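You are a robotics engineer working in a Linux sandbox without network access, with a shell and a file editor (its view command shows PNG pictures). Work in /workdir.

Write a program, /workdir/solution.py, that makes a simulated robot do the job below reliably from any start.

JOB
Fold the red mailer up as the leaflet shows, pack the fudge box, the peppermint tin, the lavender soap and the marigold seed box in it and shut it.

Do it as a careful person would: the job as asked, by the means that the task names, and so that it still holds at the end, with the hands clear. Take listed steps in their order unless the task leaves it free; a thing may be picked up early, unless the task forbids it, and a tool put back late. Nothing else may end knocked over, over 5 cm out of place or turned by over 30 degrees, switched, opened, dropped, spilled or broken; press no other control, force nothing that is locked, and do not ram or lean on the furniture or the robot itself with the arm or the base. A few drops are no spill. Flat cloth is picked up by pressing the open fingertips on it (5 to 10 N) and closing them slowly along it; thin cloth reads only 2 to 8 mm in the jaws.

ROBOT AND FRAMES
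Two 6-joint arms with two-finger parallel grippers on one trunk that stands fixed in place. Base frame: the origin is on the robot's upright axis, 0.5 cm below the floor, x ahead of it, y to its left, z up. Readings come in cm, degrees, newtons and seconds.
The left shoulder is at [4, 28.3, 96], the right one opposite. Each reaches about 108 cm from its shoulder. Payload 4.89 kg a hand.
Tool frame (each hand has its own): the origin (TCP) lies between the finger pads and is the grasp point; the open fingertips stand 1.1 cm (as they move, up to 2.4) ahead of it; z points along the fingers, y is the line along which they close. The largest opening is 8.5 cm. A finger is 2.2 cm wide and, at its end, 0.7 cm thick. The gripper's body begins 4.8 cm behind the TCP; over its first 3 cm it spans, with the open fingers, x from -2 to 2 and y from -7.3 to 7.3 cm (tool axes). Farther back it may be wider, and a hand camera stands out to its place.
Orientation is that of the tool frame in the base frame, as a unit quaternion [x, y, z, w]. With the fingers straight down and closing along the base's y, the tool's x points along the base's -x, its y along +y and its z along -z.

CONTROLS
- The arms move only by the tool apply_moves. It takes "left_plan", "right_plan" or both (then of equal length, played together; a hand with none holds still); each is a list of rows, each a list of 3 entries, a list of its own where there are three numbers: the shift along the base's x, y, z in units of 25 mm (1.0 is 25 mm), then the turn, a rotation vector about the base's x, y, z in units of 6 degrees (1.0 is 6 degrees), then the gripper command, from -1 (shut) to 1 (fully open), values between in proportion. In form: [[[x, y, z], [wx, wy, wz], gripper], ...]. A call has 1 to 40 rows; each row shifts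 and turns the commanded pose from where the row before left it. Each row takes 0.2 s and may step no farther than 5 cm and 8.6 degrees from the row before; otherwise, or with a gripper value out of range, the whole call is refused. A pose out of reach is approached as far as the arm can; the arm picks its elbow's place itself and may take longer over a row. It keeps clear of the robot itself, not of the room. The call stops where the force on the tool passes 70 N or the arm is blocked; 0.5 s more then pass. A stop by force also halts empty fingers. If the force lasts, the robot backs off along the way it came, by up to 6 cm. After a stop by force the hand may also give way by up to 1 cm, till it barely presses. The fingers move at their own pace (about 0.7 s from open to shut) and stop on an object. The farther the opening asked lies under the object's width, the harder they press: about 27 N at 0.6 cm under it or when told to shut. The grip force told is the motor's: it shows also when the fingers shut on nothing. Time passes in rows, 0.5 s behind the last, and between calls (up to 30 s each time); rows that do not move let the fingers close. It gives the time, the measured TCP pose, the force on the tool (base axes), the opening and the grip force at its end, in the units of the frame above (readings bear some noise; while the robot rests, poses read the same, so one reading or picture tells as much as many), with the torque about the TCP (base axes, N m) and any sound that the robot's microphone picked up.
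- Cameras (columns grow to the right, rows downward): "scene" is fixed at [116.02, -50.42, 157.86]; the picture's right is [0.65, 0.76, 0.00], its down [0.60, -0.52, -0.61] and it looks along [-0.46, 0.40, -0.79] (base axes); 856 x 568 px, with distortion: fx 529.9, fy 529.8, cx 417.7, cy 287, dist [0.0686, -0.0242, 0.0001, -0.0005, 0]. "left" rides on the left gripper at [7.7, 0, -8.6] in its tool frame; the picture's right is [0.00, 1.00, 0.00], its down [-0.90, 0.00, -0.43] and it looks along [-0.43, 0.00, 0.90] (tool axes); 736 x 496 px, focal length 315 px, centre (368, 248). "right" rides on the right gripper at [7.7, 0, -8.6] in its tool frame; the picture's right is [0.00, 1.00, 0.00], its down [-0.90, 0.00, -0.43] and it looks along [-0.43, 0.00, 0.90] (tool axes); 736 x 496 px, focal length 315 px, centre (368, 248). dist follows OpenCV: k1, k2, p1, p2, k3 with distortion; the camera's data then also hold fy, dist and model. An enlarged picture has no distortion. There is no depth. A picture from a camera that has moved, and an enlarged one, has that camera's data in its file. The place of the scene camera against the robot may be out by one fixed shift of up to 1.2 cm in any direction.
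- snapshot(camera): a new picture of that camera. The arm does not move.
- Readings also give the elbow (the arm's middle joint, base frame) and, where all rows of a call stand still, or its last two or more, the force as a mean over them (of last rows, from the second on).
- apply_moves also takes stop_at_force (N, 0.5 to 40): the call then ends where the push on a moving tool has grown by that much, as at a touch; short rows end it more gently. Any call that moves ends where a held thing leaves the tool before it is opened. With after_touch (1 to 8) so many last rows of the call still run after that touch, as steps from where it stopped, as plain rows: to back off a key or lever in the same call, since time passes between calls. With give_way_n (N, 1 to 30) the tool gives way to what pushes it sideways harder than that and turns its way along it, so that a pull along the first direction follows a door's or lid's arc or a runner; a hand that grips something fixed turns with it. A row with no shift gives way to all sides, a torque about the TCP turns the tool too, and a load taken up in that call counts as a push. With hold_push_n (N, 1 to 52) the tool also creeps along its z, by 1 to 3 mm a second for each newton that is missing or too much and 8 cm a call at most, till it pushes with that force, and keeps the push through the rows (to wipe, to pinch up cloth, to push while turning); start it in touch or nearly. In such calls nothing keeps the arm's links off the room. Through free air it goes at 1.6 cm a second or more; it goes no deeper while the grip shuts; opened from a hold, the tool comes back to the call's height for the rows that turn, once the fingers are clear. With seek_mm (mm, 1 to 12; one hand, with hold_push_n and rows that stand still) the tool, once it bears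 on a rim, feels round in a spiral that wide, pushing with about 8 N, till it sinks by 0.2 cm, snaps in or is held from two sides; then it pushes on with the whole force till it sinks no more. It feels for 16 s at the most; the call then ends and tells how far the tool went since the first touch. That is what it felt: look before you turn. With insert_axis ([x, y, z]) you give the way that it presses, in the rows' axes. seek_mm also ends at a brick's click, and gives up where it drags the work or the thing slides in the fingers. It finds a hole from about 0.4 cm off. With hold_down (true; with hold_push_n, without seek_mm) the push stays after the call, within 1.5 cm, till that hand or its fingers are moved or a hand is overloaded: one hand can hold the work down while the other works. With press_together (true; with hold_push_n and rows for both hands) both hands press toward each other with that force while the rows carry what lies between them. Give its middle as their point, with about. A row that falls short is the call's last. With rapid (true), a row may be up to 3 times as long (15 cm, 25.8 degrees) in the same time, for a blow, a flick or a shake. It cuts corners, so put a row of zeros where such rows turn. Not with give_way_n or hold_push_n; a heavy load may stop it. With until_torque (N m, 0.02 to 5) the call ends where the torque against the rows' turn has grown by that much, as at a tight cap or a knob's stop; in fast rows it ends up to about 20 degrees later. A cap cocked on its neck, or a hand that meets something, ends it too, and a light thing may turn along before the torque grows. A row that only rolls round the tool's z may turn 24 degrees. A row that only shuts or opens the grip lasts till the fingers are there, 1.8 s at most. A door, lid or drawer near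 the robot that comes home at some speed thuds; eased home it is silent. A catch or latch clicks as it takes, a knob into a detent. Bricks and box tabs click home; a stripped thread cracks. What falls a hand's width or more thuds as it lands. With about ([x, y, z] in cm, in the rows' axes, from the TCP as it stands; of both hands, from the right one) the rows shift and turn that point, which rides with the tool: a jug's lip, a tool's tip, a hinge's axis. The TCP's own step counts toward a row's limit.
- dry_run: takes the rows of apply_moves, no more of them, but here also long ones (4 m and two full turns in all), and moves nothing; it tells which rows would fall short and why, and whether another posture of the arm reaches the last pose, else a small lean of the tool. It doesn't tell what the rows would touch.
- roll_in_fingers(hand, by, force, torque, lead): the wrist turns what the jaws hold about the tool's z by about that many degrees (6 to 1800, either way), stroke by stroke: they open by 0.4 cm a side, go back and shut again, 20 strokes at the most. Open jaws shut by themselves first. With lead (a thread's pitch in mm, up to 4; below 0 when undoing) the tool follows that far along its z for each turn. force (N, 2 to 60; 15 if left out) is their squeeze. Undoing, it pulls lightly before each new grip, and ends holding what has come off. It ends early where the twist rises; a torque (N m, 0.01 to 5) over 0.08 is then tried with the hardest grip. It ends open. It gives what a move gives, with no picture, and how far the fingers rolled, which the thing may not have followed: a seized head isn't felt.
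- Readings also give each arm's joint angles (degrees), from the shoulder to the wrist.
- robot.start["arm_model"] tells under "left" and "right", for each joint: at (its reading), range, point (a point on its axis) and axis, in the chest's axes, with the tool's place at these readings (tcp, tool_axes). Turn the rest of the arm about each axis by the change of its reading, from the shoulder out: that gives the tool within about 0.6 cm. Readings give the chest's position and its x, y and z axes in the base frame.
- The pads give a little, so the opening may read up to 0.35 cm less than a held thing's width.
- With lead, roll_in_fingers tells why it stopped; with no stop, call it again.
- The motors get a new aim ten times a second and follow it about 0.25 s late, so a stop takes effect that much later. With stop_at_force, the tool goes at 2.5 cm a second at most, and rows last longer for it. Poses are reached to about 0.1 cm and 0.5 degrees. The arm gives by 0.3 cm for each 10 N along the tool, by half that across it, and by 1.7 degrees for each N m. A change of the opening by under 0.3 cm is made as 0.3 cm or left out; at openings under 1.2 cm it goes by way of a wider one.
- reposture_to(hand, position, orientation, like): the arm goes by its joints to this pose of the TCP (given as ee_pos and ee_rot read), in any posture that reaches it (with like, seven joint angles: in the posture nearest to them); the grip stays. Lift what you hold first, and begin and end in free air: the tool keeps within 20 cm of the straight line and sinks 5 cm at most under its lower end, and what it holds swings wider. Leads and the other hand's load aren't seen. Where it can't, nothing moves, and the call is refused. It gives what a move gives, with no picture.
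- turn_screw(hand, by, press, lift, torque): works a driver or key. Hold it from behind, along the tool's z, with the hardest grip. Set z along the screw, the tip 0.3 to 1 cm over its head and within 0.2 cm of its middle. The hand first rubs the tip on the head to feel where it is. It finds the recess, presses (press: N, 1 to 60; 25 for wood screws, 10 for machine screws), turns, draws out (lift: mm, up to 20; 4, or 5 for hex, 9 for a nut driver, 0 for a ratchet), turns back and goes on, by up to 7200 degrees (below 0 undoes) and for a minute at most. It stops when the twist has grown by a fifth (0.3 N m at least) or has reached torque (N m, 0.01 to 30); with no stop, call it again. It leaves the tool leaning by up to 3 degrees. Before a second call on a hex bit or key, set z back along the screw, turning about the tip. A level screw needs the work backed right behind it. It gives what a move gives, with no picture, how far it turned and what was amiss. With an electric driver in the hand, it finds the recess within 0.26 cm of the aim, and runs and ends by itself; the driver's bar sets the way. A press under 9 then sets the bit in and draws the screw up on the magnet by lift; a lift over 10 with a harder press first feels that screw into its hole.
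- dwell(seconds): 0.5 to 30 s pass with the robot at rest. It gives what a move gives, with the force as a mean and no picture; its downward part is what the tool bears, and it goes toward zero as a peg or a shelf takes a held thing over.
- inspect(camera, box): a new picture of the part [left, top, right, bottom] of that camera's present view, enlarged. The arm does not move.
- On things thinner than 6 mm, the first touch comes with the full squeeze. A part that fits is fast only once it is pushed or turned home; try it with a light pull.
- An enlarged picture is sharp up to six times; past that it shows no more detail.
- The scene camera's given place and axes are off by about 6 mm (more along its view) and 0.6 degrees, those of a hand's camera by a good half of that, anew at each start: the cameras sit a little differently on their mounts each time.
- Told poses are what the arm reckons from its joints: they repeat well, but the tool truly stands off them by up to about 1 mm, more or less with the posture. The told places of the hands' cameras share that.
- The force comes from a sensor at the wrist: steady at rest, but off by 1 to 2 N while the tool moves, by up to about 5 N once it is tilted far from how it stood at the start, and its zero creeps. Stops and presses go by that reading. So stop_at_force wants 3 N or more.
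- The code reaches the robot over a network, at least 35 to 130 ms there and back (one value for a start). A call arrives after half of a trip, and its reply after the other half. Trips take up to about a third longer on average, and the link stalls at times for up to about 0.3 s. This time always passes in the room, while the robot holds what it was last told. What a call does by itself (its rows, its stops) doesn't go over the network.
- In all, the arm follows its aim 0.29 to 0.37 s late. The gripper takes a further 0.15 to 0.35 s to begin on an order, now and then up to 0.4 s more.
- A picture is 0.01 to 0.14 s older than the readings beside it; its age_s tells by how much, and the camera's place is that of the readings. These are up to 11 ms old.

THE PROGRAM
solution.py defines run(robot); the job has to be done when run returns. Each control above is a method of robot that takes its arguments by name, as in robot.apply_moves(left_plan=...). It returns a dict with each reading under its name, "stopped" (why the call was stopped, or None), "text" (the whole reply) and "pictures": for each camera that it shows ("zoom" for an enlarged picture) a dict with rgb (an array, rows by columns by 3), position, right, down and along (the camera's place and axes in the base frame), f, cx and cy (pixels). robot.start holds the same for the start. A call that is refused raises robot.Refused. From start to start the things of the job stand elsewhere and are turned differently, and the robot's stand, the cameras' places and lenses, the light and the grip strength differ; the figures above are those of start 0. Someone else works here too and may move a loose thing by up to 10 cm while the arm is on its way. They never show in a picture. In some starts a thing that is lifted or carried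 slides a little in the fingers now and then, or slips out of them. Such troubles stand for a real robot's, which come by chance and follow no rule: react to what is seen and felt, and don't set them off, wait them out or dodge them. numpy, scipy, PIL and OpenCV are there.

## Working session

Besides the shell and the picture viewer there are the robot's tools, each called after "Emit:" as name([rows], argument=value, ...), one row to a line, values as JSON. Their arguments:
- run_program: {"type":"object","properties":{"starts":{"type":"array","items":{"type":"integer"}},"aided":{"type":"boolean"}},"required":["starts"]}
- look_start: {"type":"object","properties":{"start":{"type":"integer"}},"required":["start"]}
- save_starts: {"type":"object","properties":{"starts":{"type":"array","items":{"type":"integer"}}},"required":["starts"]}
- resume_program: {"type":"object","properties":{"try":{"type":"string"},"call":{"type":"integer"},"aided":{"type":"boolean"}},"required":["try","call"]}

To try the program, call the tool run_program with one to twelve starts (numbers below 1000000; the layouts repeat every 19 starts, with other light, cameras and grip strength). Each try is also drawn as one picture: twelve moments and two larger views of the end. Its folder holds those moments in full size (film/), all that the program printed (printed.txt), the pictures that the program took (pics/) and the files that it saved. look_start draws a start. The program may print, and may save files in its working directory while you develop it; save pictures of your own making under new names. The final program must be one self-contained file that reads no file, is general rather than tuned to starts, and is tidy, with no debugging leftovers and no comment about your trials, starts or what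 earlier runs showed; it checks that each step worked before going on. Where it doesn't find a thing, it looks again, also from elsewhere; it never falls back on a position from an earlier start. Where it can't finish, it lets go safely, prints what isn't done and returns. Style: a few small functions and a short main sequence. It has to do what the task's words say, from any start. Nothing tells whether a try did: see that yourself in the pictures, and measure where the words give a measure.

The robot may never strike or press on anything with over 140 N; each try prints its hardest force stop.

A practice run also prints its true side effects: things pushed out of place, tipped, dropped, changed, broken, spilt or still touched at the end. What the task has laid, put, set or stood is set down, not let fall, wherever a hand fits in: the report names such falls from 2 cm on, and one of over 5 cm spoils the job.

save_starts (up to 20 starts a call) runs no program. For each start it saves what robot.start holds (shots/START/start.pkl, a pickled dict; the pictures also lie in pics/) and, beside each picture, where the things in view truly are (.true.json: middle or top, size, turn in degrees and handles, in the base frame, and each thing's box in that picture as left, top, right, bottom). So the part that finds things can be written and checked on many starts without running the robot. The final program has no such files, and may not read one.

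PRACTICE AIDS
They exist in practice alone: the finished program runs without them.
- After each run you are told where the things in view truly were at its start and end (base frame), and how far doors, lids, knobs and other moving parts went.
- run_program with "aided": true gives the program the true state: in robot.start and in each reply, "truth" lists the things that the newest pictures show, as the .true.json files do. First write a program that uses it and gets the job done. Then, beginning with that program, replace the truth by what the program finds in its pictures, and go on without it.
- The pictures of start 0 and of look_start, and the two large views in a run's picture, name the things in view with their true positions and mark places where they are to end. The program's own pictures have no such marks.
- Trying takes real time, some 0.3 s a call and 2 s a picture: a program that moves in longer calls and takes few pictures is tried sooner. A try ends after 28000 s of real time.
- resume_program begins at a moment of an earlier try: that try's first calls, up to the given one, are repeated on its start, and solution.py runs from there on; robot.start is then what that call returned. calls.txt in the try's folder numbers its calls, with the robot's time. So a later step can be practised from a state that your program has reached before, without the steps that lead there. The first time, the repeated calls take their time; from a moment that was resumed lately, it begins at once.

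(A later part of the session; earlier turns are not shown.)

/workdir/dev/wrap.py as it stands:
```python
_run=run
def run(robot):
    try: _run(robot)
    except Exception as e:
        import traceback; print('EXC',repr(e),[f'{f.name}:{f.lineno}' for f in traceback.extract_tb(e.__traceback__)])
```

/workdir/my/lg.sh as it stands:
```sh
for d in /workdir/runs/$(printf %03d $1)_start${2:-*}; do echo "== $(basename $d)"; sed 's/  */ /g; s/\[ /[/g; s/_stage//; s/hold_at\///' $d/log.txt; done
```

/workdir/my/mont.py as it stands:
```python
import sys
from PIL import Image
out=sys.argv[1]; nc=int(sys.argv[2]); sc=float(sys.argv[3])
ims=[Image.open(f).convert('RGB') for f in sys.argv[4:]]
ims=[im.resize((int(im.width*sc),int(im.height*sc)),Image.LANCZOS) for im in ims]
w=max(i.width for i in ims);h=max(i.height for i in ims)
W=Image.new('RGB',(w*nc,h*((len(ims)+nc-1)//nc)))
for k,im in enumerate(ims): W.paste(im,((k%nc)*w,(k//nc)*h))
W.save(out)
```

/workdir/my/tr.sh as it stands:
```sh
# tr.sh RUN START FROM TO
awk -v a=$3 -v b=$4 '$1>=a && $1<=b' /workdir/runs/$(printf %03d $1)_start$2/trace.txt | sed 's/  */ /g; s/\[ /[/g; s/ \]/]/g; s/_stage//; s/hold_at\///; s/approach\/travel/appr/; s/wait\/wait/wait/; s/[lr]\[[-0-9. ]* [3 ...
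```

```bash
cd /workdir && cat my/build.py; ls dev my; cat dev/*.py | head -220
```

```text
"""build.py [final] [upto=K] [resume=RUN:START:K] [extra=FILE]"""
import sys,glob,base64,zlib,pickle
o=dict(a.split('=') if '=' in a else (a,1) for a in sys.argv[1:])
s=''.join(open(f).read() for f in sorted(glob.glob('/workdir/src/[a-z]_*.py')))
if 'extra' in o: s+=open(o['extra']).read()
if 'final' not in o:
    w=open('/workdir/my/wrap.py').read().replace('_UPTO = 99',f"_UPTO = {o.get('upto',99)}")
    if 'resume' in o:
        r,st,k=o['resume'].split(':'); f=glob.glob(f'/workdir/runs/{int(r):03d}_start{st}/state_{k}.pkl')[0]; b=open(f,'rb').read()
        w=w.replace('_RESUME = None',f"_RESUME = _pk.loads(_zl.decompress(_b64.b64decode({base64.b64encode(zlib.compress(b))!r})))")
        print(f.split('/')[3],'call',pickle.loads(b)['n'])
    s+=w
compile(s,'solution.py','exec'); open('/workdir/solution.py','w').write(s); print(s.count('\n'),'lines')
dev:
e1.py
e2.py
e3.py
e4.py
e5.py
e6.py
e7.py
e8.py
kin.py
lib0.py
steps.py
wrap.py

my:
a.png
build.py
ed.py
fake.py
geo.py
gset.pkl
gset.py
lg.sh
lint.py
locs.py
model.py
mont.py
off.py
rect.py
res.py
rooms.pkl
scenes0.jpg
scenes12.jpg
scenes18.jpg
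scenes6.jpg
show.sh
sq.py
sum.sh
sv.py
sw.py
t2.py
tab.py
tm.py
top.py
tp.py
tr.sh
tv.py
util.py
wrap.py
ZT=73.65
def run(robot):
    j=Job(robot); g=j.g
    RR=tool(-Y)
    cr=tip(V(14.08+1.4,-5.7-1.15,0.05),RR); cl=tip(V(-14.08-1.4,5.7+1.15,0.05),RR)
    cr=tip(V(14.08+.75,-5.7-1.15,0.05),RR); cl=tip(V(-14.08-.75,5.7+1.15,0.05),RR)
    off=lambda p,d:(p[0]+d,p[1],p[2])
    g.go(left=j.W([off(cl,V(-.7,.7,10)),off(cl,V(-.7,.7,1))]),right=j.W([off(cr,V(.7,-.7,10)),off(cr,V(.7,-.7,1))]))
    g.go(left=j.W([off(cl,V(-.7,.7,0)),cl]),right=j.W([off(cr,V(.7,-.7,0)),cr]),step=0.5)
    o0,M0=j.o.copy(),j.M.copy(); L=[];R=[]
    for f in np.linspace(0,1,16)[1:]:
        j.o=o0+f*(V(57,-2,ZT)-o0); j.M=rot(Z,44*f)@M0; L+=j.W([cl]); R+=j.W([cr])
    g.go(left=L,right=R); j.say(1,'caged')
    g.go(left=j.W([off(cl,V(-.7,.7,0.2)),off(cl,V(-.7,.7,5))]),right=j.W([off(cr,V(.7,-.7,0.2)),off(cr,V(.7,-.7,5))])); j.say(1,'free')
    j.locate()
    hold(j,-1,wide_hold(1,3.5,3.5,35),5)
    front_wall(j,1,3.5)
    j.locate()
    j.go(-1,[up(j.here(-1),5),tip(V(-5,22,8),tool(-X))])
    hold(j,1,wide_hold(-1,-2,0.5,15),9)
    back_wall(j,-1,-3.5)
    hold(j,1,side_hold(1),9)
    j.locate()
    back_over(j,-1,-3.5)
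    j.locate()
    j.go(-1,[tip(V(-20,8,26),tool(-Y)),tip(V(-18,0,10),tool(-X,-35*X))])
    ear(j,-1,1); ear(j,-1,-1)
    j.pic()
ZT=73.65
def run(robot):
    j=Job(robot); g=j.g
    front_wall(j,1,3.5)
    release(j,-1); j.locate()
    hold(j,-1,wide_hold(1,-3,10.8,35),2)
    crease_back(j,1,4.5)
    j.locate()
    hold(j,1,side_hold(1),9)
    release(j,-1)
    back_over(j,-1,-3.5)
    j.locate()
    j.go(-1,[tip(V(-20,8,26),tool(-Y)),tip(V(-18,0,10),tool(-Y,-50*X))])
    ear(j,-1,1); ear(j,-1,-1)
    hold(j,-1,side_hold(-1),5)
    release(j,1)
    j.locate()
    j.go(1,j.travel(1,tip(V(18,0,8),tool(-Y,50*X)),8))
    ear(j,1,1); ear(j,1,-1)
    release(j,-1)
    j.pic(); j.say(1,'end')
    hold(j,-1,base_hold(-1),9)
    j.locate()
    raise_side(j,1)
    roll_side(j,1)
    j.pic(); j.say(1,'end')
ZT=73.65
def run(robot):
    j=Job(robot); g=j.g
    ear(j,1,-1)
    release(j,-1)
    hold(j,-1,base_hold(-1),9)
    j.locate()
    raise_side(j,1)
    roll_side(j,1)
    j.pic(); j.say(1,'end')
ZT=73.65
def nudge(j,s,e):
    R=tool(-Y,50*s*X)
    P=lambda x,y:tip(V(s*x,e*y,3),R)
    j.go(s,[P(17,0),P(17,10),P(7.3,10)])
    j.go(s,[P(7.3,6.8)],'nudged',step=1)
    j.go(s,[P(7.3,10),P(17,10),P(17,0)],'off')
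def run(robot):
    j=Job(robot); g=j.g; s=1
    nudge(j,1,1); nudge(j,1,-1)
    release(j,-1)
    hold(j,-1,base_hold(-1),9)
    j.locate()
    raise_side(j,1)
    def grip(xi,z,w,lean):
        R=tool(-Y,V(s*lean,0)); k=np.sign(R[0,1]*s)
        return tip(V(s*xi,-0.3,z),R,w,0,-k*w/2)
    def push(a,r=11):
        c,n=cs(a); return grip(9.33+r*c+1.2,.15+r*n,4.3,15)
    j.go(s,j.travel(s,push(35,15),8)+[push(35,11)],'at side')
    j.go(s,[push(a) for a in (50,65,80,90)],'up',step=2)
    for xi,z,w,lean in ((8.5,11,4.3,15),(6.8,9.5,3.7,20),(6.6,8.2,3.3,20),(6.9,7.2,3,20),(7.2,6.4,2.6,20),(7.5,5.8,2.25,15),(7.8,5.2,1.9,10),(8.1,4.6,1.55,5),(8.35,4.2,1.22,0),(9,4.2,0,0)):
        j.go(s,[grip(xi,z,w,lean)]*2,f'roll {xi} {z}',step=.5)
        if z in (6.4,4.6) or w==0: j.pic(V(8*s,0,4),6)
    j.go(s,[grip(7.5,4.2,3,0)]*4); j.go(s,[grip(7.5,10,3,0)],'released')
    j.pic(V(8,0,4),6); j.say(1,'end')
ZT=73.65
def run(robot):
    j=Job(robot); g=j.g; s=1
    j.go(-1,[up(j.here(-1),-1.2)],'repress')
    def grip(xi,z,w,lean):
        R=tool(-Y,V(s*lean,0)); k=np.sign(R[0,1]*s)
        return tip(V(s*xi,-0.3,z),R,w,0,-k*w/2)
    for xi,z,w,lean in ((6.6,5,3,0),(6.6,3,3,0),(6.6,1.5,3,0),(7.5,1.5,2,0),(8.3,1.5,1.25,0),(9,1.5,0,0)):
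        j.go(s,[grip(xi,z,w,lean)]*2,f'roll {xi} {z}',step=.5)
    j.pic(V(8*s,0,4),6)
    j.go(s,[grip(7.5,1.5,3,0)]*4); j.go(s,[grip(7.5,10,3,0)],'released')
    j.pic(V(8,0,4),6); j.say(1,'end')
ZT=73.65
def run(robot):
    j=Job(robot); g=j.g
    wall_hold(j,1)
    release(j,-1); j.go(-1,[back_off(j.here(-1),7)])
    j.locate()
    raise_side(j,-1)
    roll_side(j,-1)
    j.pic()
    wing(j,-1,160)
    wall_hold(j,-1); wall_release(j,1)
    wing(j,1,140)
    j.pic(V(0,0,10),15); j.say(1,'end')
ZT=73.65
def run(robot):
    j=Job(robot); g=j.g
    wall_release(j,-1)
    hold(j,-1,top_hold(-1),8)
    crease_tuck(j,1,82)
    shut(j,1)
    release(j,-1); j.go(-1,[up(j.here(-1),10)])
    j.pic(V(0,0,5),9); j.say(1,'end')
ZT=73.65
def run(robot):
    j=Job(robot); g=j.g
    shut(j,1,skip=True)
    release(j,-1); j.go(-1,[up(j.here(-1),10)])
    j.dwell(1,20,'waited')
    j.pic(V(0,0,5),9); j.say(1,'end')
def arm(side,p,R):
    """Joint angles, link points and reach margin (vectorised). side=+1 right."""
    m=np.array([1,side,1.]); B=np.array([6,-42,96.])
    z=R[...,2]*m; x=R[...,0]*m; W=p*m-24.2*z-B
    dot=lambda a,b:(a*b).sum(-1)
    psi=np.arctan2(W[...,1],W[...,0])-np.arcsin(np.minimum(1,13.4/np.hypot(W[...,0],W[...,1])))
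    e=np.stack([np.cos(psi),np.sin(psi),0*psi],-1); n=np.cross(Z,e)
    a=np.cross(z,n); a/=np.linalg.norm(a,axis=-1,keepdims=True)+1e-9
    P=W-10*a; r,h=dot(P,e),P[...,2]; d=np.hypot(r,h)
    q3=np.arccos(np.clip((d*d-42.5**2-39.2**2)/(2*42.5*39.2),-1,1))
    q2=np.arctan2(r,h)-np.arctan2(39.2*np.sin(q3),42.5+39.2*np.cos(q3))
    q4=q2+q3+np.arctan2(a[...,2],dot(a,e))
    q6=np.arctan2(dot(np.cross(x,a),z),-dot(a,x))
    q=np.degrees(np.stack([psi,q2,q3,q4,np.arccos(np.clip(dot(z,n),-1,1)),q6],-1))
    E=42.5*(np.sin(q2)[...,None]*e+np.cos(q2)[...,None]*Z)
    pts=np.stack([E+0.7*n,P-12.7*n,P,W],-2)
    return q,(pts+B)*m,81.7-d
def spheres(side,p,R,w):
    q,J,reach=arm(side,p,R); E,F,P,W=(J[...,k,:] for k in range(4))
    out=[(E+(F-E)*f,5) for f in (0,.2,.4,.6,.8,1)]+[((F+P)/2,4.5),(P,6),(W,6)]
    t=tip_ahead(w)
    loc=[(0,0,-17,4.2),(0,0,-13,4.2),(0,0,-9.5,4),(8.3,0,-9.8,2.2),(5,0,-10,1.7),(-4.5,0,-9,1.9)]
    for k in(-1,1): loc+=[(0,k*(w/2+.4),t-1.1,1.1),(0,k*(w/2+1),t-3.2,1.4),(0,k*(w/3+2.4),-3.5,1.9),(0,k*(w/8+4.3),-6.2,2.1)]
    out+=[(p+R@np.array(l[:3]),l[3]) for l in loc]
    return np.stack([c for c,_ in out],-2),np.array([r for _,r in out])
import time
import numpy as np
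from scipy.spatial.transform import Rotation as Rot
np.set_printoptions(precision=2, suppress=True, linewidth=200)
HANDS=('left','right')
def unit(v):
    v=np.asarray(v,float); return v/np.linalg.norm(v)
def rot(axis,deg): return Rot.from_rotvec(unit(axis)*np.radians(deg)).as_matrix()
X,Y,Z=np.eye(3)
def frame(z,x):
    z=unit(z); x=np.asarray(x,float); x=unit(x-z*(x@z)); return np.column_stack([x,np.cross(z,x),z])
def tip_ahead(w):
    return np.sqrt(5.75**2-(w/2-0.57)**2)-3.3
class Rig:
    def __init__(s,robot):
        s.robot=robot; s.T={}; s.take(robot.start); s.sync()
        s.w={h:(8.5 if s.r[h+'_gripper_width']>8.3 else 0 if s.r[h+'_gripper_width']<0.5 else s.r[h+'_gripper_width']) for h in HANDS}
    def take(s,r):
        if 'left_ee_pos' in r: s.r=r
        s.fresh=set()
        for t in r.get('truth',[]): s.T[t['name'].replace('red mailer ','')]=t; s.fresh.add(t['name'].replace('red mailer ',''))
    def sync(s):
        s.p={h:np.array(s.r[h+'_ee_pos']) for h in HANDS}
        s.R={h:Rot.from_quat(s.r[h+'_ee_rot']).as_matrix() for h in HANDS}
    def poses(s,h,path,step,turn):
        p,R=s.p[h],s.R[h]; out=[]
        for (p1,R1,w1) in path:
            d=np.asarray(p1)-p; rv=Rot.from_matrix(R1@R.T).as_rotvec()
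            n=int(max(1,np.ceil(np.linalg.norm(d)/step),np.ceil(np.degrees(np.linalg.norm(rv))/turn)))
            out+=[(p+d*k/n,Rot.from_rotvec(rv*k/n).as_matrix()@R,w1) for k in range(1,n+1)]
            p,R=np.asarray(p1,float),R1
        return out
    def rows(s,h,poses):
        out=[]
        for p,R,w in poses:
            out.append([((p-s.p[h])/2.5).tolist(),(np.degrees(Rot.from_matrix(R@s.R[h].T).as_rotvec())/6).tolist(),float(np.clip(w/4.25-1,-1,1))])
            s.p[h],s.R[h],s.w[h]=p,R,w
        return out
    def go(s,step=3.5,turn=8,left=None,right=None,**kw):
        plans={h:s.poses(h,pa or [(s.p[h],s.R[h],s.w[h])],step,turn) for h,pa in (('left',left),('right',right))}
        used=[h for h,pa in (('left',left),('right',right)) if pa]
        while plans['left']:
            n=max(map(len,plans.values()))
            plans={h:pl+pl[-1:]*(n-len(pl)) for h,pl in plans.items()}
            r=s.robot.apply_moves(**{h+'_plan':s.rows(h,plans[h][:40]) for h in used},**kw)
            s.take(r)
            if r['stopped']:
                print('STOP',r['stopped'][:70]); s.sync()
                if 'left the tool' in r['stopped']:
                    k=min(int(r['stopped'].split('row ')[1].split()[0]),n-1); used=HANDS
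                    plans={h:s.poses(h,pl[k:k+1],min(step,.7),turn)+pl[k+1:] for h,pl in plans.items()}
                    continue
                if 'stop_at_force' not in kw: raise RuntimeError('stop')
                return r
            if any(np.linalg.norm(s.p[h]-r[h+'_ee_pos'])>2.5 for h in plans): raise RuntimeError('short')
            plans={h:pl[40:] for h,pl in plans.items()}
        return r
    def mailer(s):
        m=s.T['red mailer']; return np.array(m['centre']),rot(Z,m['yaw'])
    def say(s,tag,names=None):
        r=s.r; m=s.T.get('red mailer')
        print(f"[{tag}] t={r['time_s']}",*[f"{h[0]}: d={np.array(r[h+'_ee_pos'])-s.p[h]} F={r[h+'_ft_force']}" for h in HANDS],
            m['centre'],m['yaw'],m['tilt'],' '.join(''.join(x[0] for x in n.split())+'='+str(t['now']) for n,t in s.T.items() if 'now' in t and n in s.fresh and abs(t['now'])>0.5))
_log=None
```

```bash
cd /workdir && cat my/wrap.py; cat my/res.py; ls runs/069_start103/pics | tail -12; ls runs/069_start103/pics | wc -l
```

```text
# ======== dev wrapper
import pickle as _pk, traceback as _tb, builtins as _bi, time as _tm, base64 as _b64, zlib as _zl
np.set_printoptions(precision=1, suppress=True, linewidth=200)
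_LOG = None
def _log(*a):
    global _LOG
    if _LOG is None: _LOG = open('log.txt', 'w')
    _bi.print(*a, file=_LOG, flush=True)
class _Px:
    def __init__(s, r): s.r = r; s.Refused = r.Refused; s.start = r.start; s.n = 0; s.T = {}; s.old = {}; s.t = 0; s.np = 0; s.see(r.start)
    def see(s, r):
        for t in r.get('truth', []):
            n = t['name'].replace('red mailer ', ''); s.T[n] = t
            if n in GOODS or 'leaflet' in n:
                c = np.array(t['centre']); o = s.old.setdefault(n, c)
                if norm(c - o) > .4:
                    s.old[n] = c
                    if not any(w in _where() for w in ('set_down', 'pack', 'squeeze')) and not (_R.rig.load and _R.rig.load.good.name == n): _log('  MOVED', s.n, _where(), n, c - o)
        s.t = r.get('time_s', s.t)
    def __getattr__(s, k):
        def f(**kw):
            r = getattr(s.r, k)(**kw); s.n += 1; s.see(r); s.np += k == 'snapshot'
            if r.get('stopped') and 'stop_at_force' not in kw: _log('  STOP', s.n, _where(), r['stopped'][:60])
            for l in r['text'].split('\n'):
                if l.startswith('heard'): _log('  ', s.n, _where(), l[:60])
            if k not in ('snapshot', 'inspect'):
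                with open('trace.txt', 'a') as o:
                    m = _R.mailer or WORLD
                    _bi.print(s.n, _where(), *[f"{h[0]}{m.inward(np.array(r[h+'_ee_pos']))} F{(np.array(r[h+'_ft_force'])@m.axes).round().astype(int)} w{r[h+'_gripper_width']}"+(f" g{r[h+'_grasp_force']:.0f}" if r[h+'_grasp_force']>.5 else '') for h in ('left', 'right')], _err(), _ang('tr'), file=o)
            return r
        return f
def _where(): return '/'.join(f.name for f in _tb.extract_stack() if f.name[0] not in '_<' and f.name not in ('f', 'g', 'go', 'move', 'run', 'carry_out') and f.filename == _where.__code__.co_filename)
def _err():
    t = _P.T.get('red mailer'); m = _R.mailer
    if not t or not m: return ''
    return f"e{(10*m.inward(np.array(t['centre'])-.15*Z)).round().astype(int)} {wrap(t['yaw']-m.yaw):.0f}" + (f" tilt{t['tilt']}" if t['tilt'] else '')
def _ang(key):
    out = []; old = _P.old.setdefault(key, {})
    for n, t in sorted(_P.T.items()):
        if 'now' in t and abs(t['now'] - old.get(n, 0)) > 1.9: old[n] = t['now']; out.append(''.join(x[0] for x in n.split()) + '=' + str(round(t['now'])))
    return ' '.join(out)
def _hook(name, after):
    if name not in globals(): return
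    fn = globals()[name]
    def g(*a, **k):
        r = fn(*a, **k); after(r, *a); return r
    globals()[name] = g
_N = [0]
def _good(r, room, views, name, *a):
    g = room.goods.get(name); t = _P.T.get(name)
    _log('  sight', f'p{_P.np}', name[:5], r, *([g.origin[:2], round(g.yaw)] if g else []), *([f"e{(10*g.inward(np.array(t['centre'])))[:2].round()} {(t['yaw']-g.yaw+90)%180-90:.0f} ds{g.size-t['size']} tilt{t['tilt']}"] if g and t else []))
_hook('fit_mailer', lambda r, *a: _N.__setitem__(0, r))
_hook('locate', lambda r, *a: _log('  loc', _P.n, f'p{_P.np}', _where().split('/', 1)[-1].replace('/approach',''), f'{r:.1f} n{_N[0]}', _err(), _ang('log')))
_hook('measure', lambda r, room, e, *a: e and _log('  meas', _P.n, f'p{_P.np}', *[f"{k if isinstance(k,str) else k[0]}:{round(room.mailer.angles[k])}" for k in e], '|', _ang('log')))
def _dump(r, room, e):
    if e: _pk.dump(dict(np=_P.np, e=e, aim={s: tuple(p) for s, p in room.rig.aim.items()}, errors=room.errors, mailer=vars(room.mailer), leaflet=vars(room.leaflet),
                        true={n: t['now'] for n, t in _P.T.items() if 'now' in t}), open(f'meas_{_P.n:03d}.pkl', 'wb'))
_hook('measure', _dump)
_hook('sight', _good)
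_hook('best_place', lambda r, *a: _log('  place', f'{r[0]:.0f}', r[1].origin[:2], round(r[1].yaw)))
_RESUME = None
_UPTO = 99
def _stage(k, title, fn):
    tried = []
    def g(room, *a):
        tried.append(1)
        if room.mailer and len(tried) == 1:
            _pk.dump(dict(k=k, n=_P.n, clicks=room.rig.clicks, aim={s: tuple(p) for s, p in room.rig.aim.items()}, errors=room.errors, table=room.table.astype(np.float32), ws=room.work_spot, mailer=vars(room.mailer),
                          leaflet=vars(room.leaflet), goods={n: vars(g) for n, g in room.goods.items()}), open(f'state_{k}.pkl', 'wb'))
        _log(f'#{k} {title} call {_P.n} t={_P.t:.0f}')
        try: fn(room, *a)
        except Trouble as e: _log('  TROUBLE', _P.n, e, [f.name for f in _tb.extract_tb(e.__traceback__)][1:]); raise
        if title.startswith('pack') and _P.start.get('truth'):
            n = title[12:]; rest(room, -1); _log('  inside', lies_inside(room, n, 1), room.mailer.inward(np.array(_P.T[n]['centre'])), _P.T[n]['tilt'])
    return g
_Room = Room
def Room(robot):
    global _R
    if _RESUME: robot.start = {**robot.r.dwell(seconds=.5), 'pictures': robot.r.snapshot(camera='scene')['pictures']}
    _R = room = _Room(robot)
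    if _RESUME:
        d = _RESUME; mk = lambda c, v: (o := c.__new__(c), o.__dict__.update(v))[0]
        room.rig.aim = {s: Pose(*p) for s, p in d['aim'].items()}; room.errors = d['errors']; room.table = d["table"]; room.work_spot = d["ws"]
        room.mailer = mk(Mailer, d['mailer']); room.leaflet = mk(Frame, d['leaflet']); room.goods = {n: mk(Good, v) for n, v in d['goods'].items()}
        _P.n = d['n'] + 2; room.rig.clicks = d.get('clicks', 0)
        if d.get('live'):
            room.look(); t = _P.T['red mailer']; room.mailer.origin[:2] = t['centre'][:2]; room.mailer.yaw = t['yaw']
            room.rig.aim = {s: (m := room.rig.measured(s)).opened(0 if room.rig.read(s, 'grasp_force') > 15 else m.w) for s in SIDES}
    return room
_run = run
def run(robot):
    global _P, stages
    _P = _Px(robot)
    _S = [(t, _stage(k, t, fn), *a) for k, (t, fn, *a) in enumerate(stages())][(_RESUME or {}).get('k', 0):_UPTO]; stages = lambda: _S
    globals()['print'] = lambda *a: (_log('PRINT', *a), _bi.print(*a))
    try: _run(_P)
    except Exception as e: _log('EXC', repr(e), [f'{f.name}:{f.lineno}' for f in _tb.extract_tb(e.__traceback__)])
    _log('END', _P.n, f't={_P.t:.0f}', _ang('end'))
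"""res.py RUN START K CALL: state of stage K, moved to a later call; poses are read from the robot"""
import sys,pickle
r,st,k,n=sys.argv[1:]; d=pickle.load(open(f'/workdir/runs/{int(r):03d}_start{st}/state_{k}.pkl','rb')); d['n']=int(n); d['k']=0; d['live']=True
pickle.dump(d,open(f'/workdir/runs/{int(r):03d}_start{st}/state_99.pkl','wb'))
768_scene.json
768_scene.png
769_left.json
769_left.png
770_right.json
770_right.png
775_scene.json
775_scene.png
776_left.json
776_left.png
777_right.json
777_right.png
296
```

```bash
cd /workdir/runs/069_start103 && ls pics/*.png | sed -n '110,125p'; python3 ../../my/mont.py /workdir/my/a.png 2 1 $(ls pics/*.png | sed -n '119,121p') film/11_1350s.png
```

```text
pics/622_right.png
pics/627_right.png
pics/676_scene.png
pics/677_left.png
pics/678_right.png
pics/688_right.png
pics/693_scene.png
pics/694_left.png
pics/695_right.png
pics/700_scene.png
pics/701_left.png
pics/702_right.png
pics/713_scene.png
pics/714_left.png
pics/715_right.png
pics/718_scene.png
```

View /workdir/my/a.png

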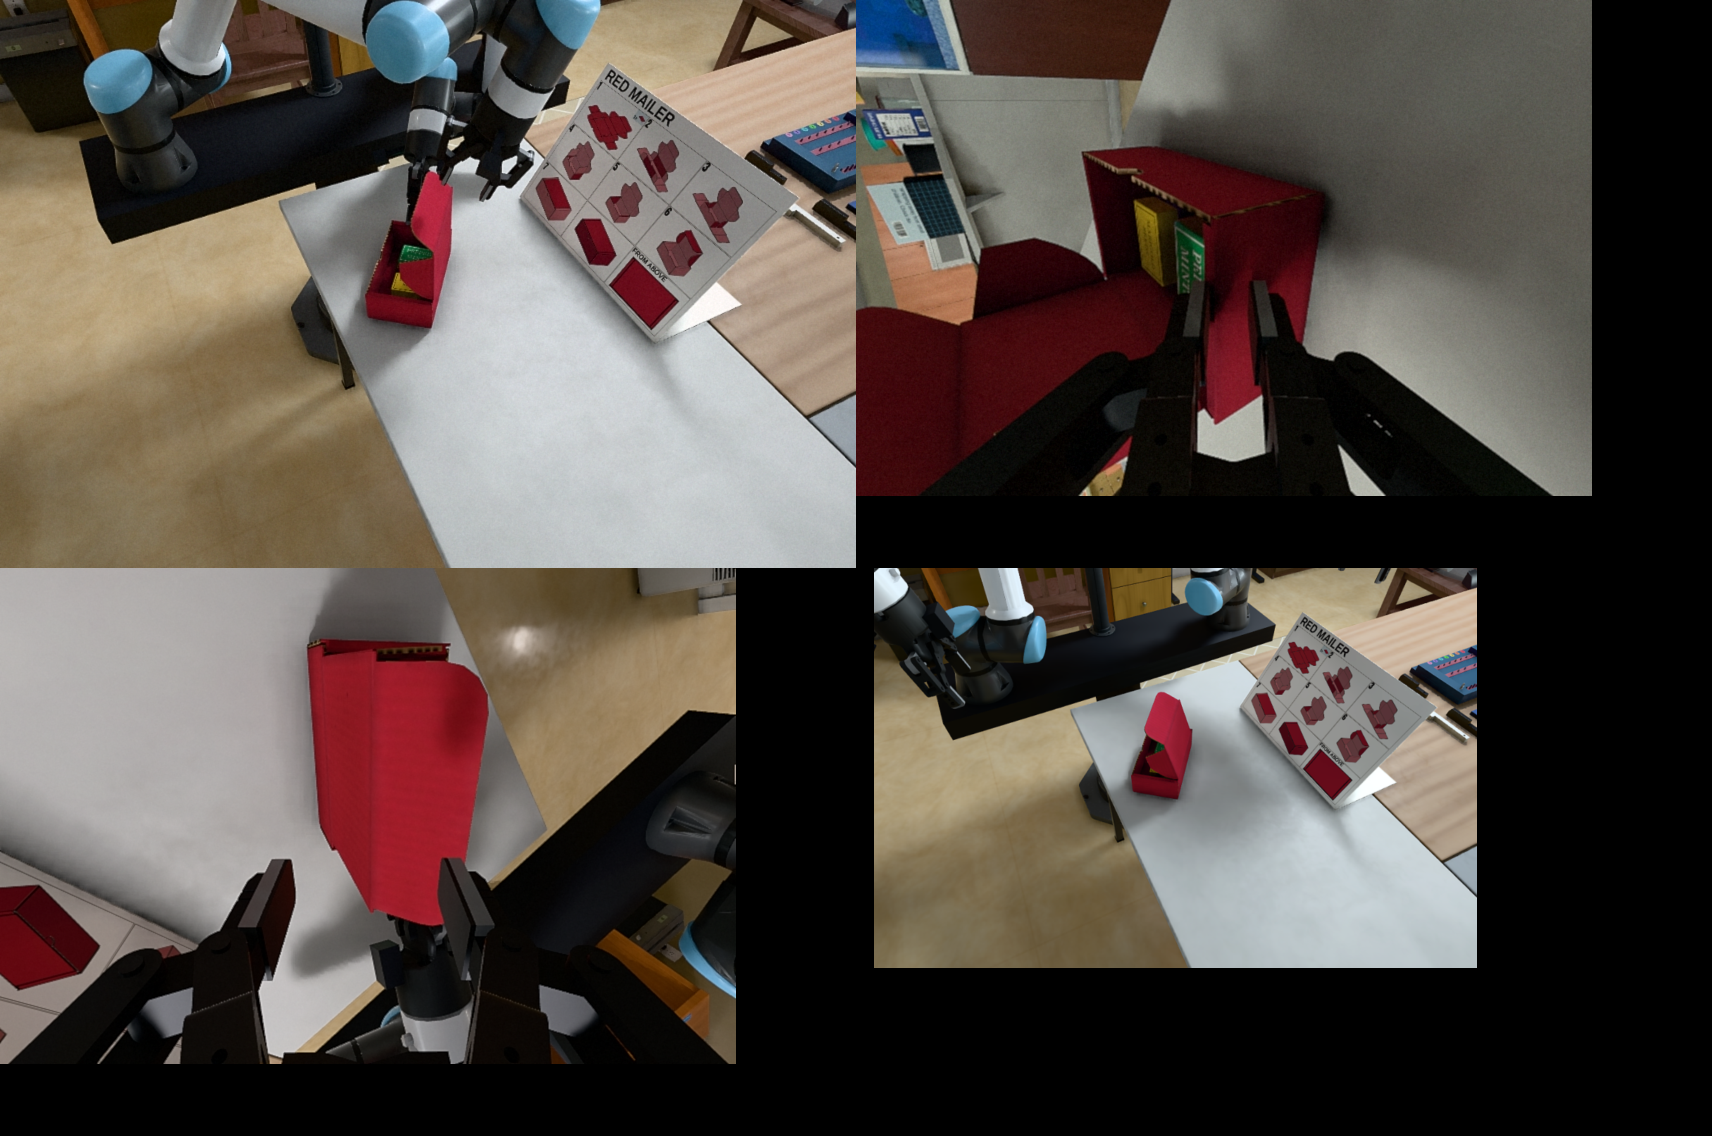

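```bash
cd /workdir && sh my/lg.sh 69 109 | sed -n '/^#2/,/TROUBLE/p' | grep -vE '^ loc .* n[0-9]+ e\[[-01 ]*\] -?0 $' | cut -c1-200; sh my/tr.sh 69 109 368 400 | cut -c1-230
```

```text
#2 the back wall call 149 t=256
 place 12 [44. -24.2] -97
 place 9 [42. -22.2] -37
 place 9 [42. -22.2] -37
 loc 154 p40 pinch 0.1 n539 e[-1 -1 0] -1 lfe=-32
 loc 172 p43 crease_back/measure 0.2 n116 e[1 -2 0] -1 bw=29
 meas 172 p43 back:30 | 
 loc 233 p49 measure 0.0 n197 e[0 -1 0] -0 bw=93 fw=82 lbe=-50 l=8 rbe=-26
 meas 233 p49 back:96 | 
 loc 239 p52 measure 0.1 n289 e[-1 -1 0] -1 
 meas 239 p52 back:99 front:87 | 
#3 the left ears call 239 t=389
 place 5 [56.1 -10.1] -61
 loc 269 p58 measure 0.1 n417 e[0 -1 0] 0 bw=82 fw=89 lfe=92
 meas 269 p58 back ear:84 front ear:84 back:87 front:93 | 
#4 the right ears call 269 t=450
 place 3 [54.1 -10.2] -67
 loc 274 p61 pinch 0.2 n275 e[-1 0 0] 0 lbe=86
 loc 299 p64 measure 0.1 n490 e[0 0 0] 0 rbe=84 rfe=94
 meas 299 p64 back ear:84 front ear:84 back:87 front:93 | 
#5 raising the right side call 299 t=512
 place 1 [54.2 -10.1] -67
 loc 328 p70 measure 0.2 n362 e[2 0 0] 0 rbe=89 row=44 rwt=5
 meas 328 p70 outer:48 | 
#6 raising the left side call 328 t=564
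 place 1 [54.1 -9.9] -67
 loc 333 p73 pinch 0.2 n203 e[2 -1 0] 0 rbe=84
 loc 359 p76 measure 0.2 n241 e[1 0 0] 0 lbe=89 low=88
 meas 359 p76 outer:45 | 
#7 locking the right side call 359 t=616
 place 1 [54.1 -10. ] -67
 loc 364 p79 pinch 0.1 n160 e[1 -1 0] -0 lbe=86 low=45
 STOP 387 roll/seat_tabs stopped in row 3 (right hand): the held thing left the tool;
 STOP 395 roll/seat_tabs stopped in row 3 (right hand): the held thing left the tool;
 TROUBLE 399 the tabs did not click home ['roll']
368 roll/hold_at l[-4.7 -5.5 6.] F[0 -1 0] w0.28 g79 e[0 1 0] 0 
369 right_back/appr l[-4.7 -5.5 6.] F[0 0 0] w0.28 g80 r[18.8 0.1 16.5] F[0 0 -1] w0.0 g67 e[1 2 0] 0 
370 appr/wait l[-4.7 -5.5 6.] F[0 0 0] w0.28 g79 r[18.8 0. 16.5] F[0 -1 -1] w0.0 g68 e[1 2 0] 0 
371 roll/right_back l[-4.7 -5.5 6.] F[1 0 -1] w0.28 g79 r[9.2 15.5 15.5] F[0 -1 -2] w0.0 g67 e[0 1 0] 0 
372 roll/right_back l[-4.7 -5.6 6.] F[0 -1 -1] w0.28 g79 r[9.2 5.8 13.2] F[0 -1 -1] w0.0 g68 e[1 1 0] 0 l=14
373 right_back/wait l[-4.7 -5.6 6.] F[0 -1 -1] w0.28 g79 r[9.2 5.8 13.2] F[0 -1 -1] w0.0 g67 e[0 1 0] 0 
374 roll/right_back l[-4.7 -5.6 6.] F[0 -1 -1] w0.28 g79 r[9.2 1.4 13.3] F[1 -1 -2] w0.0 g68 e[0 1 0] 0 l=12
375 roll/right_back l[-4.7 -5.6 6.] F[0 -1 -1] w0.28 g80 r[9.2 4.8 13.2] F[0 -1 -2] w0.0 g68 e[0 1 0] 0 
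376 roll/right_back l[-4.7 -5.6 6.] F[0 -1 -1] w0.28 g80 r[19. -0.1 19.6] F[0 -1 -2] w0.0 g68 e[0 1 0] 0 bw=81
377 roll_side/appr l[-4.7 -5.6 6.] F[0 0 0] w0.28 g80 r[27.6 -0.4 6.4] F[0 -2 -1] w4.37 e[0 1 0] 0 
378 appr/wait l[-4.7 -5.6 6.] F[0 0 0] w0.28 g80 r[27.5 -0.4 6.5] F[0 -2 -1] w4.37 e[0 1 0] 0 
379 roll/roll_side l[-4.7 -5.6 6.] F[0 0 0] w0.28 g79 r[13.2 -0.3 12.7] F[1 -1 0] w4.37 e[0 1 0] 0 rbe=88 riw=4 row=85 rwt=8
380 roll/roll_side l[-4.7 -5.6 6.] F[2 0 -1] w0.28 g80 r[8.1 -0.3 3.8] F[0 0 1] w3.35 e[0 1 0] 0 riw=90 row=90 rwt=67
381 roll/roll_side l[-4.7 -5.6 6.1] F[-1 -1 3] w0.28 g80 r[9.1 -0.3 3.2] F[3 0 -3] w0.93 g43 e[1 2 2] 0 tilt1 rfe=90 riw=116 rwt=64
382 roll/roll_side l[-4.6 -5.6 6.] F[1 -1 0] w0.28 g79 r[9. -0.3 3.8] F[-1 0 -1] w3.01 e[1 1 0] 0 riw=109 rwt=58
383 roll/roll_side l[-4.7 -5.6 6.] F[0 0 0] w0.28 g79 r[9.1 -0.3 11.3] F[1 -1 0] w3.01 e[0 1 0] 0 rbe=84 riw=61 row=51 rwt=36
384 seat_tabs/appr l[-4.7 -5.6 6.] F[0 0 0] w0.28 g79 r[11.3 0.1 10.1] F[0 -1 -1] w1.4 e[0 1 0] 0 riw=66 row=48 rwt=38
385 appr/wait l[-4.7 -5.6 6.] F[0 -1 -1] w0.28 g80 r[11.3 0.1 10.1] F[0 -1 -1] w1.4 e[0 1 0] 0 
386 roll/seat_tabs l[-4.7 -5.6 6.] F[-1 1 -1] w0.28 g79 r[11.9 -0. 7.6] F[11 -8 40] w1.61 g9 e[0 1 0] 0 riw=50 row=42 rwt=69
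387 roll/seat_tabs l[-4.7 -5.6 6.] F[-1 -1 0] w0.28 g79 r[11.1 -0.1 8.5] F[0 -1 -2] w1.43 e[0 1 0] 0 riw=70 row=50 rwt=48
388 roll/seat_tabs l[-4.7 -5.7 6.] F[-1 1 -1] w0.28 g79 r[11.2 -0.1 8.7] F[1 -2 1] w1.4 e[0 1 0] 0 rbe=80 row=47
389 roll/seat_tabs l[-4.7 -5.7 6.] F[1 2 -2] w0.28 g80 r[11.6 -0. 7.7] F[9 -8 37] w1.55 g8 e[-1 0 0] 0 riw=54 row=45 rwt=64
390 roll/seat_tabs l[-4.7 -5.7 6.] F[0 0 -1] w0.28 g79 r[11. -0. 8.6] F[0 -1 1] w1.4 e[0 0 0] 0 rbe=84 riw=71 row=48 rwt=48
391 roll/seat_tabs l[-4.7 -5.7 6.] F[0 0 -1] w0.28 g80 r[11. -0. 11.6] F[0 -2 -2] w1.4 e[0 0 0] 0 riw=61 rwt=37
392 seat_tabs/appr l[-4.7 -5.7 6.] F[0 -1 -1] w0.28 g80 r[11.5 0. 10.1] F[0 -1 -2] w1.4 e[0 0 0] 0 riw=64
393 appr/wait l[-4.7 -5.7 6.] F[0 0 -1] w0.28 g80 r[11.5 0. 10.1] F[0 -1 -1] w1.4 e[0 0 0] 0 
394 roll/seat_tabs l[-4.7 -5.7 6.] F[-1 1 -1] w0.28 g80 r[12.1 0. 7.5] F[10 -7 32] w1.61 g8 e[0 0 0] 0 rbe=82 riw=50 row=40 rwt=70
395 roll/seat_tabs l[-4.7 -5.7 6.] F[0 -1 -1] w0.28 g79 r[11.4 -0. 8.6] F[1 0 -2] w1.4 e[0 0 0] 0 rbe=85 riw=69 row=48 rwt=48
396 roll/seat_tabs l[-4.7 -5.7 6.] F[0 0 -1] w0.28 g79 r[11.5 0. 8.7] F[0 -2 0] w1.4 e[0 0 0] 0 rbe=82 riw=72 row=45
397 roll/seat_tabs l[-4.7 -5.7 6.] F[-1 2 -2] w0.28 g79 r[11.7 0. 7.5] F[11 -9 37] w1.55 g7 e[0 0 0] 0 rbe=87 riw=44 rwt=75
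398 roll/seat_tabs l[-4.7 -5.7 6.] F[0 0 -1] w0.28 g80 r[11.1 -0. 8.7] F[0 -1 0] w1.4 e[0 0 0] 0 rbe=84 rfe=92 riw=69 row=47 rwt=51
399 roll/seat_tabs l[-4.7 -5.7 6.] F[0 0 -1] w0.28 g79 r[11.2 -0. 11.6] F[0 -1 -2] w1.4 e[0 0 0] 0 riw=61 rwt=40
400 let_go l[-4.7 -5.7 6.] F[0 -1 -1] w0.28 g79 r[11.1 -0. 11.6] F[0 -1 -2] w3.41 e[0 0 0] 0 
```

```bash
cd /workdir && sh my/lg.sh 69 115 | sed -n '/^#2/,/TROUBLE/p' | grep -vE '^ loc .* n[0-9]+ e\[[-01 ]*\] -?0 $' | cut -c1-200; sh my/tr.sh 69 115 345 372 | cut -c1-230
```

```text
#2 the back wall call 93 t=163
 place 8 [46.7 -1.5] -88
 place 3 [58.7 0.5] -64
 place 3 [58.7 0.5] -64
 loc 98 p38 pinch 0.1 n693 e[0 0 0] 0 lfe=-32
 loc 116 p41 crease_back/measure 0.3 n142 e[2 1 0] 0 bw=29
 meas 116 p41 back:30 | 
 loc 141 p47 measure 0.0 n245 e[0 0 0] 0 bw=92 fw=86 lbe=-62 rbe=-32
 meas 141 p47 back:93 | 
 meas 147 p50 back:93 front:87 | 
#3 the left ears call 147 t=255
 place 4 [62.8 -3.4] -45
 sight p51 fudge True [33.3 5.9] 85 e[2. 1.] 1 ds[-0.2 -0. -0.3] tilt0
 loc 214 p54 pinch 0.1 n277 e[1 0 0] 0 lbe=-32
 loc 239 p57 measure 0.1 n443 e[1 -1 0] -0 bw=79 fw=89 lbe=84 lfe=91
 meas 239 p57 back ear:84 front ear:84 back:81 front:90 | 
#4 the right ears call 239 t=416
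 place 3 [60.8 -3.4] -57
 loc 269 p63 measure 0.3 n462 e[0 -1 0] 0 bw=77 rbe=82 rfe=92
 meas 269 p63 back ear:84 front ear:84 back:78 front:90 | 
#5 raising the right side call 269 t=481
 place 3 [60.8 -3.1] -69
 loc 300 p69 measure 0.4 n313 e[1 -1 0] 0 rbe=89 row=45
 meas 300 p69 outer:48 | 
#6 raising the left side call 300 t=538
 place 2 [60.8 -2.8] -63
 loc 305 p72 pinch 0.2 n255 e[0 0 0] 1 rbe=82
 loc 329 p75 measure 0.2 n245 e[-1 -1 0] 0 lbe=89 low=87
 meas 329 p75 outer:48 | 
#7 locking the right side call 329 t=592
 place 2 [59. -2.8] -63
 loc 334 p78 pinch 0.2 n213 e[0 -1 0] -0 lbe=84 low=44
 STOP 357 roll/seat_tabs stopped in row 3 (right hand): the held thing left the tool;
 STOP 360 roll/seat_tabs stopped in row 3 (right hand): the held thing left the tool;
 STOP 366 roll/seat_tabs stopped in row 3 (right hand): the held thing left the tool;
 STOP 369 roll/seat_tabs stopped in row 3 (right hand): the held thing left the tool;
 TROUBLE 371 the tabs did not click home ['roll']
345 roll/right_back l[-4.8 -5.7 5.9] F[2 1 5] w0.28 g43 r[9.1 4.9 13.3] F[1 -3 1] w0.0 g38 e[0 0 0] 0 
346 roll/right_back l[-4.8 -5.7 5.9] F[-1 0 8] w0.28 g43 r[18.9 -0. 19.6] F[1 -3 2] w0.0 g38 e[0 0 0] 0 bw=84
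347 roll_side/appr l[-4.7 -5.7 5.9] F[-4 -2 17] w0.28 g43 r[27.5 -0.2 6.4] F[1 -2 1] w4.28 e[0 0 0] 0 
348 appr/wait l[-4.8 -5.7 5.9] F[-2 -1 11] w0.28 g43 r[27.4 -0.2 6.4] F[1 -2 1] w4.28 e[-1 -1 0] 0 
349 roll/roll_side l[-4.8 -5.7 5.9] F[0 -1 10] w0.28 g43 r[13.2 -0.3 12.8] F[2 -1 1] w4.28 e[-1 -1 0] 0 rbe=89 riw=3 row=86 rwt=4
350 roll/roll_side l[-4.8 -5.7 5.9] F[-6 -1 7] w0.28 g43 r[8.1 -0.3 4.] F[0 -1 3] w3.4 e[-1 -1 0] 0 bw=82 riw=87 row=90 rwt=70
351 roll/roll_side l[-4.7 -5.7 5.9] F[-3 -3 9] w0.28 g43 r[9.1 -0.3 3.2] F[1 1 -5] w0.92 g47 e[1 0 2] 0 tilt1 rfe=90 riw=112 rwt=68
352 roll/roll_side l[-4.7 -5.6 5.9] F[1 0 7] w0.28 g43 r[9.1 -0.3 3.9] F[-1 -1 0] w3.0 g1 e[1 0 0] 0 riw=105 rwt=62
353 roll/roll_side l[-4.7 -5.7 5.9] F[2 1 6] w0.28 g43 r[9.1 -0.4 11.4] F[1 -1 0] w3.0 e[0 0 0] 0 rbe=82 riw=59 row=51 rwt=38
354 seat_tabs/appr l[-4.8 -5.6 5.9] F[-4 0 9] w0.28 g43 r[11.3 -0.1 10.2] F[2 -3 2] w1.4 e[-1 -1 0] 0 riw=62 row=48
355 appr/wait l[-4.8 -5.6 5.8] F[-5 -2 17] w0.28 g42 r[11.3 -0.1 10.2] F[2 -3 2] w1.4 e[-1 -1 0] 0 
356 roll/seat_tabs l[-4.8 -5.7 5.9] F[-3 0 5] w0.28 g43 r[11.7 -0. 7.6] F[11 -15 40] w1.68 g6 e[-1 -1 0] 0 riw=49 row=44 rwt=69
357 roll/seat_tabs l[-4.8 -5.7 5.8] F[-1 0 2] w0.28 g42 r[11.2 0. 8.6] F[3 -4 5] w1.44 e[-2 0 0] 0 riw=69 row=48 rwt=48
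358 roll/seat_tabs l[-4.8 -5.7 5.9] F[-7 0 6] w0.28 g43 r[11.2 0. 8.6] F[2 -4 5] w1.4 e[-1 -1 0] 0 rbe=80
359 roll/seat_tabs l[-4.8 -5.7 5.9] F[-6 0 5] w0.28 g43 r[11.5 0. 7.7] F[11 -11 42] w1.68 g6 e[-1 -1 0] 0 riw=51 rwt=66
360 roll/seat_tabs l[-4.8 -5.7 5.9] F[-1 0 1] w0.28 g42 r[10.9 -0. 8.5] F[2 -4 4] w1.44 e[-1 -1 0] 0 riw=68 row=51 rwt=49
361 roll/seat_tabs l[-4.8 -5.7 5.9] F[-5 -2 5] w0.28 g43 r[10.9 -0. 8.6] F[2 -3 4] w1.44 e[-1 -1 0] 0 
362 roll/seat_tabs l[-4.8 -5.6 5.8] F[-4 -1 4] w0.28 g43 r[10.9 -0. 11.6] F[2 -3 2] w1.4 e[0 0 0] 0 riw=59 rwt=38
363 seat_tabs/appr l[-4.7 -5.6 5.8] F[-5 -1 8] w0.28 g43 r[11.4 -0. 10.] F[2 -3 2] w1.4 e[0 0 0] 0 riw=63 row=48
364 appr/wait l[-4.7 -5.6 5.8] F[-4 0 4] w0.28 g42 r[11.4 -0. 10.] F[2 -3 2] w1.4 e[0 0 0] 0 
365 roll/seat_tabs l[-4.7 -5.7 5.8] F[-3 0 4] w0.28 g43 r[12. -0. 7.5] F[10 -9 34] w1.64 g5 e[0 0 0] 0 rbe=83 riw=55 row=42 rwt=65
366 roll/seat_tabs l[-4.8 -5.6 5.8] F[0 0 0] w0.28 g43 r[11.5 -0. 8.6] F[2 -4 4] w1.4 e[0 0 0] 0 rbe=81 riw=72 row=44 rwt=48
367 roll/seat_tabs l[-4.8 -5.7 5.8] F[-2 -1 6] w0.28 g43 r[11.5 -0. 8.6] F[2 -4 4] w1.4 e[0 0 0] 0 
368 roll/seat_tabs l[-4.8 -5.7 5.8] F[-4 -1 4] w0.28 g43 r[11.7 -0. 7.5] F[11 -13 38] w1.68 g6 e[0 0 0] 0 rbe=87 riw=49 rwt=70
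369 roll/seat_tabs l[-4.8 -5.6 5.8] F[-1 0 1] w0.28 g42 r[11.1 -0.1 8.6] F[1 -3 4] w1.44 e[0 0 0] 0 rbe=82 riw=70 row=49 rwt=49
370 roll/seat_tabs l[-4.8 -5.6 5.8] F[-3 0 4] w0.28 g43 r[11.1 -0.1 8.6] F[1 -3 4] w1.4 e[0 0 0] 0 
371 roll/seat_tabs l[-4.8 -5.6 5.8] F[-2 0 4] w0.28 g43 r[11.1 -0. 11.6] F[2 -3 2] w1.4 e[0 0 0] 0 riw=59 rwt=39
372 let_go l[-4.8 -5.6 5.8] F[-1 0 5] w0.28 g43 r[11.1 -0. 11.5] F[2 -3 1] w3.4 e[0 0 0] 0 
```

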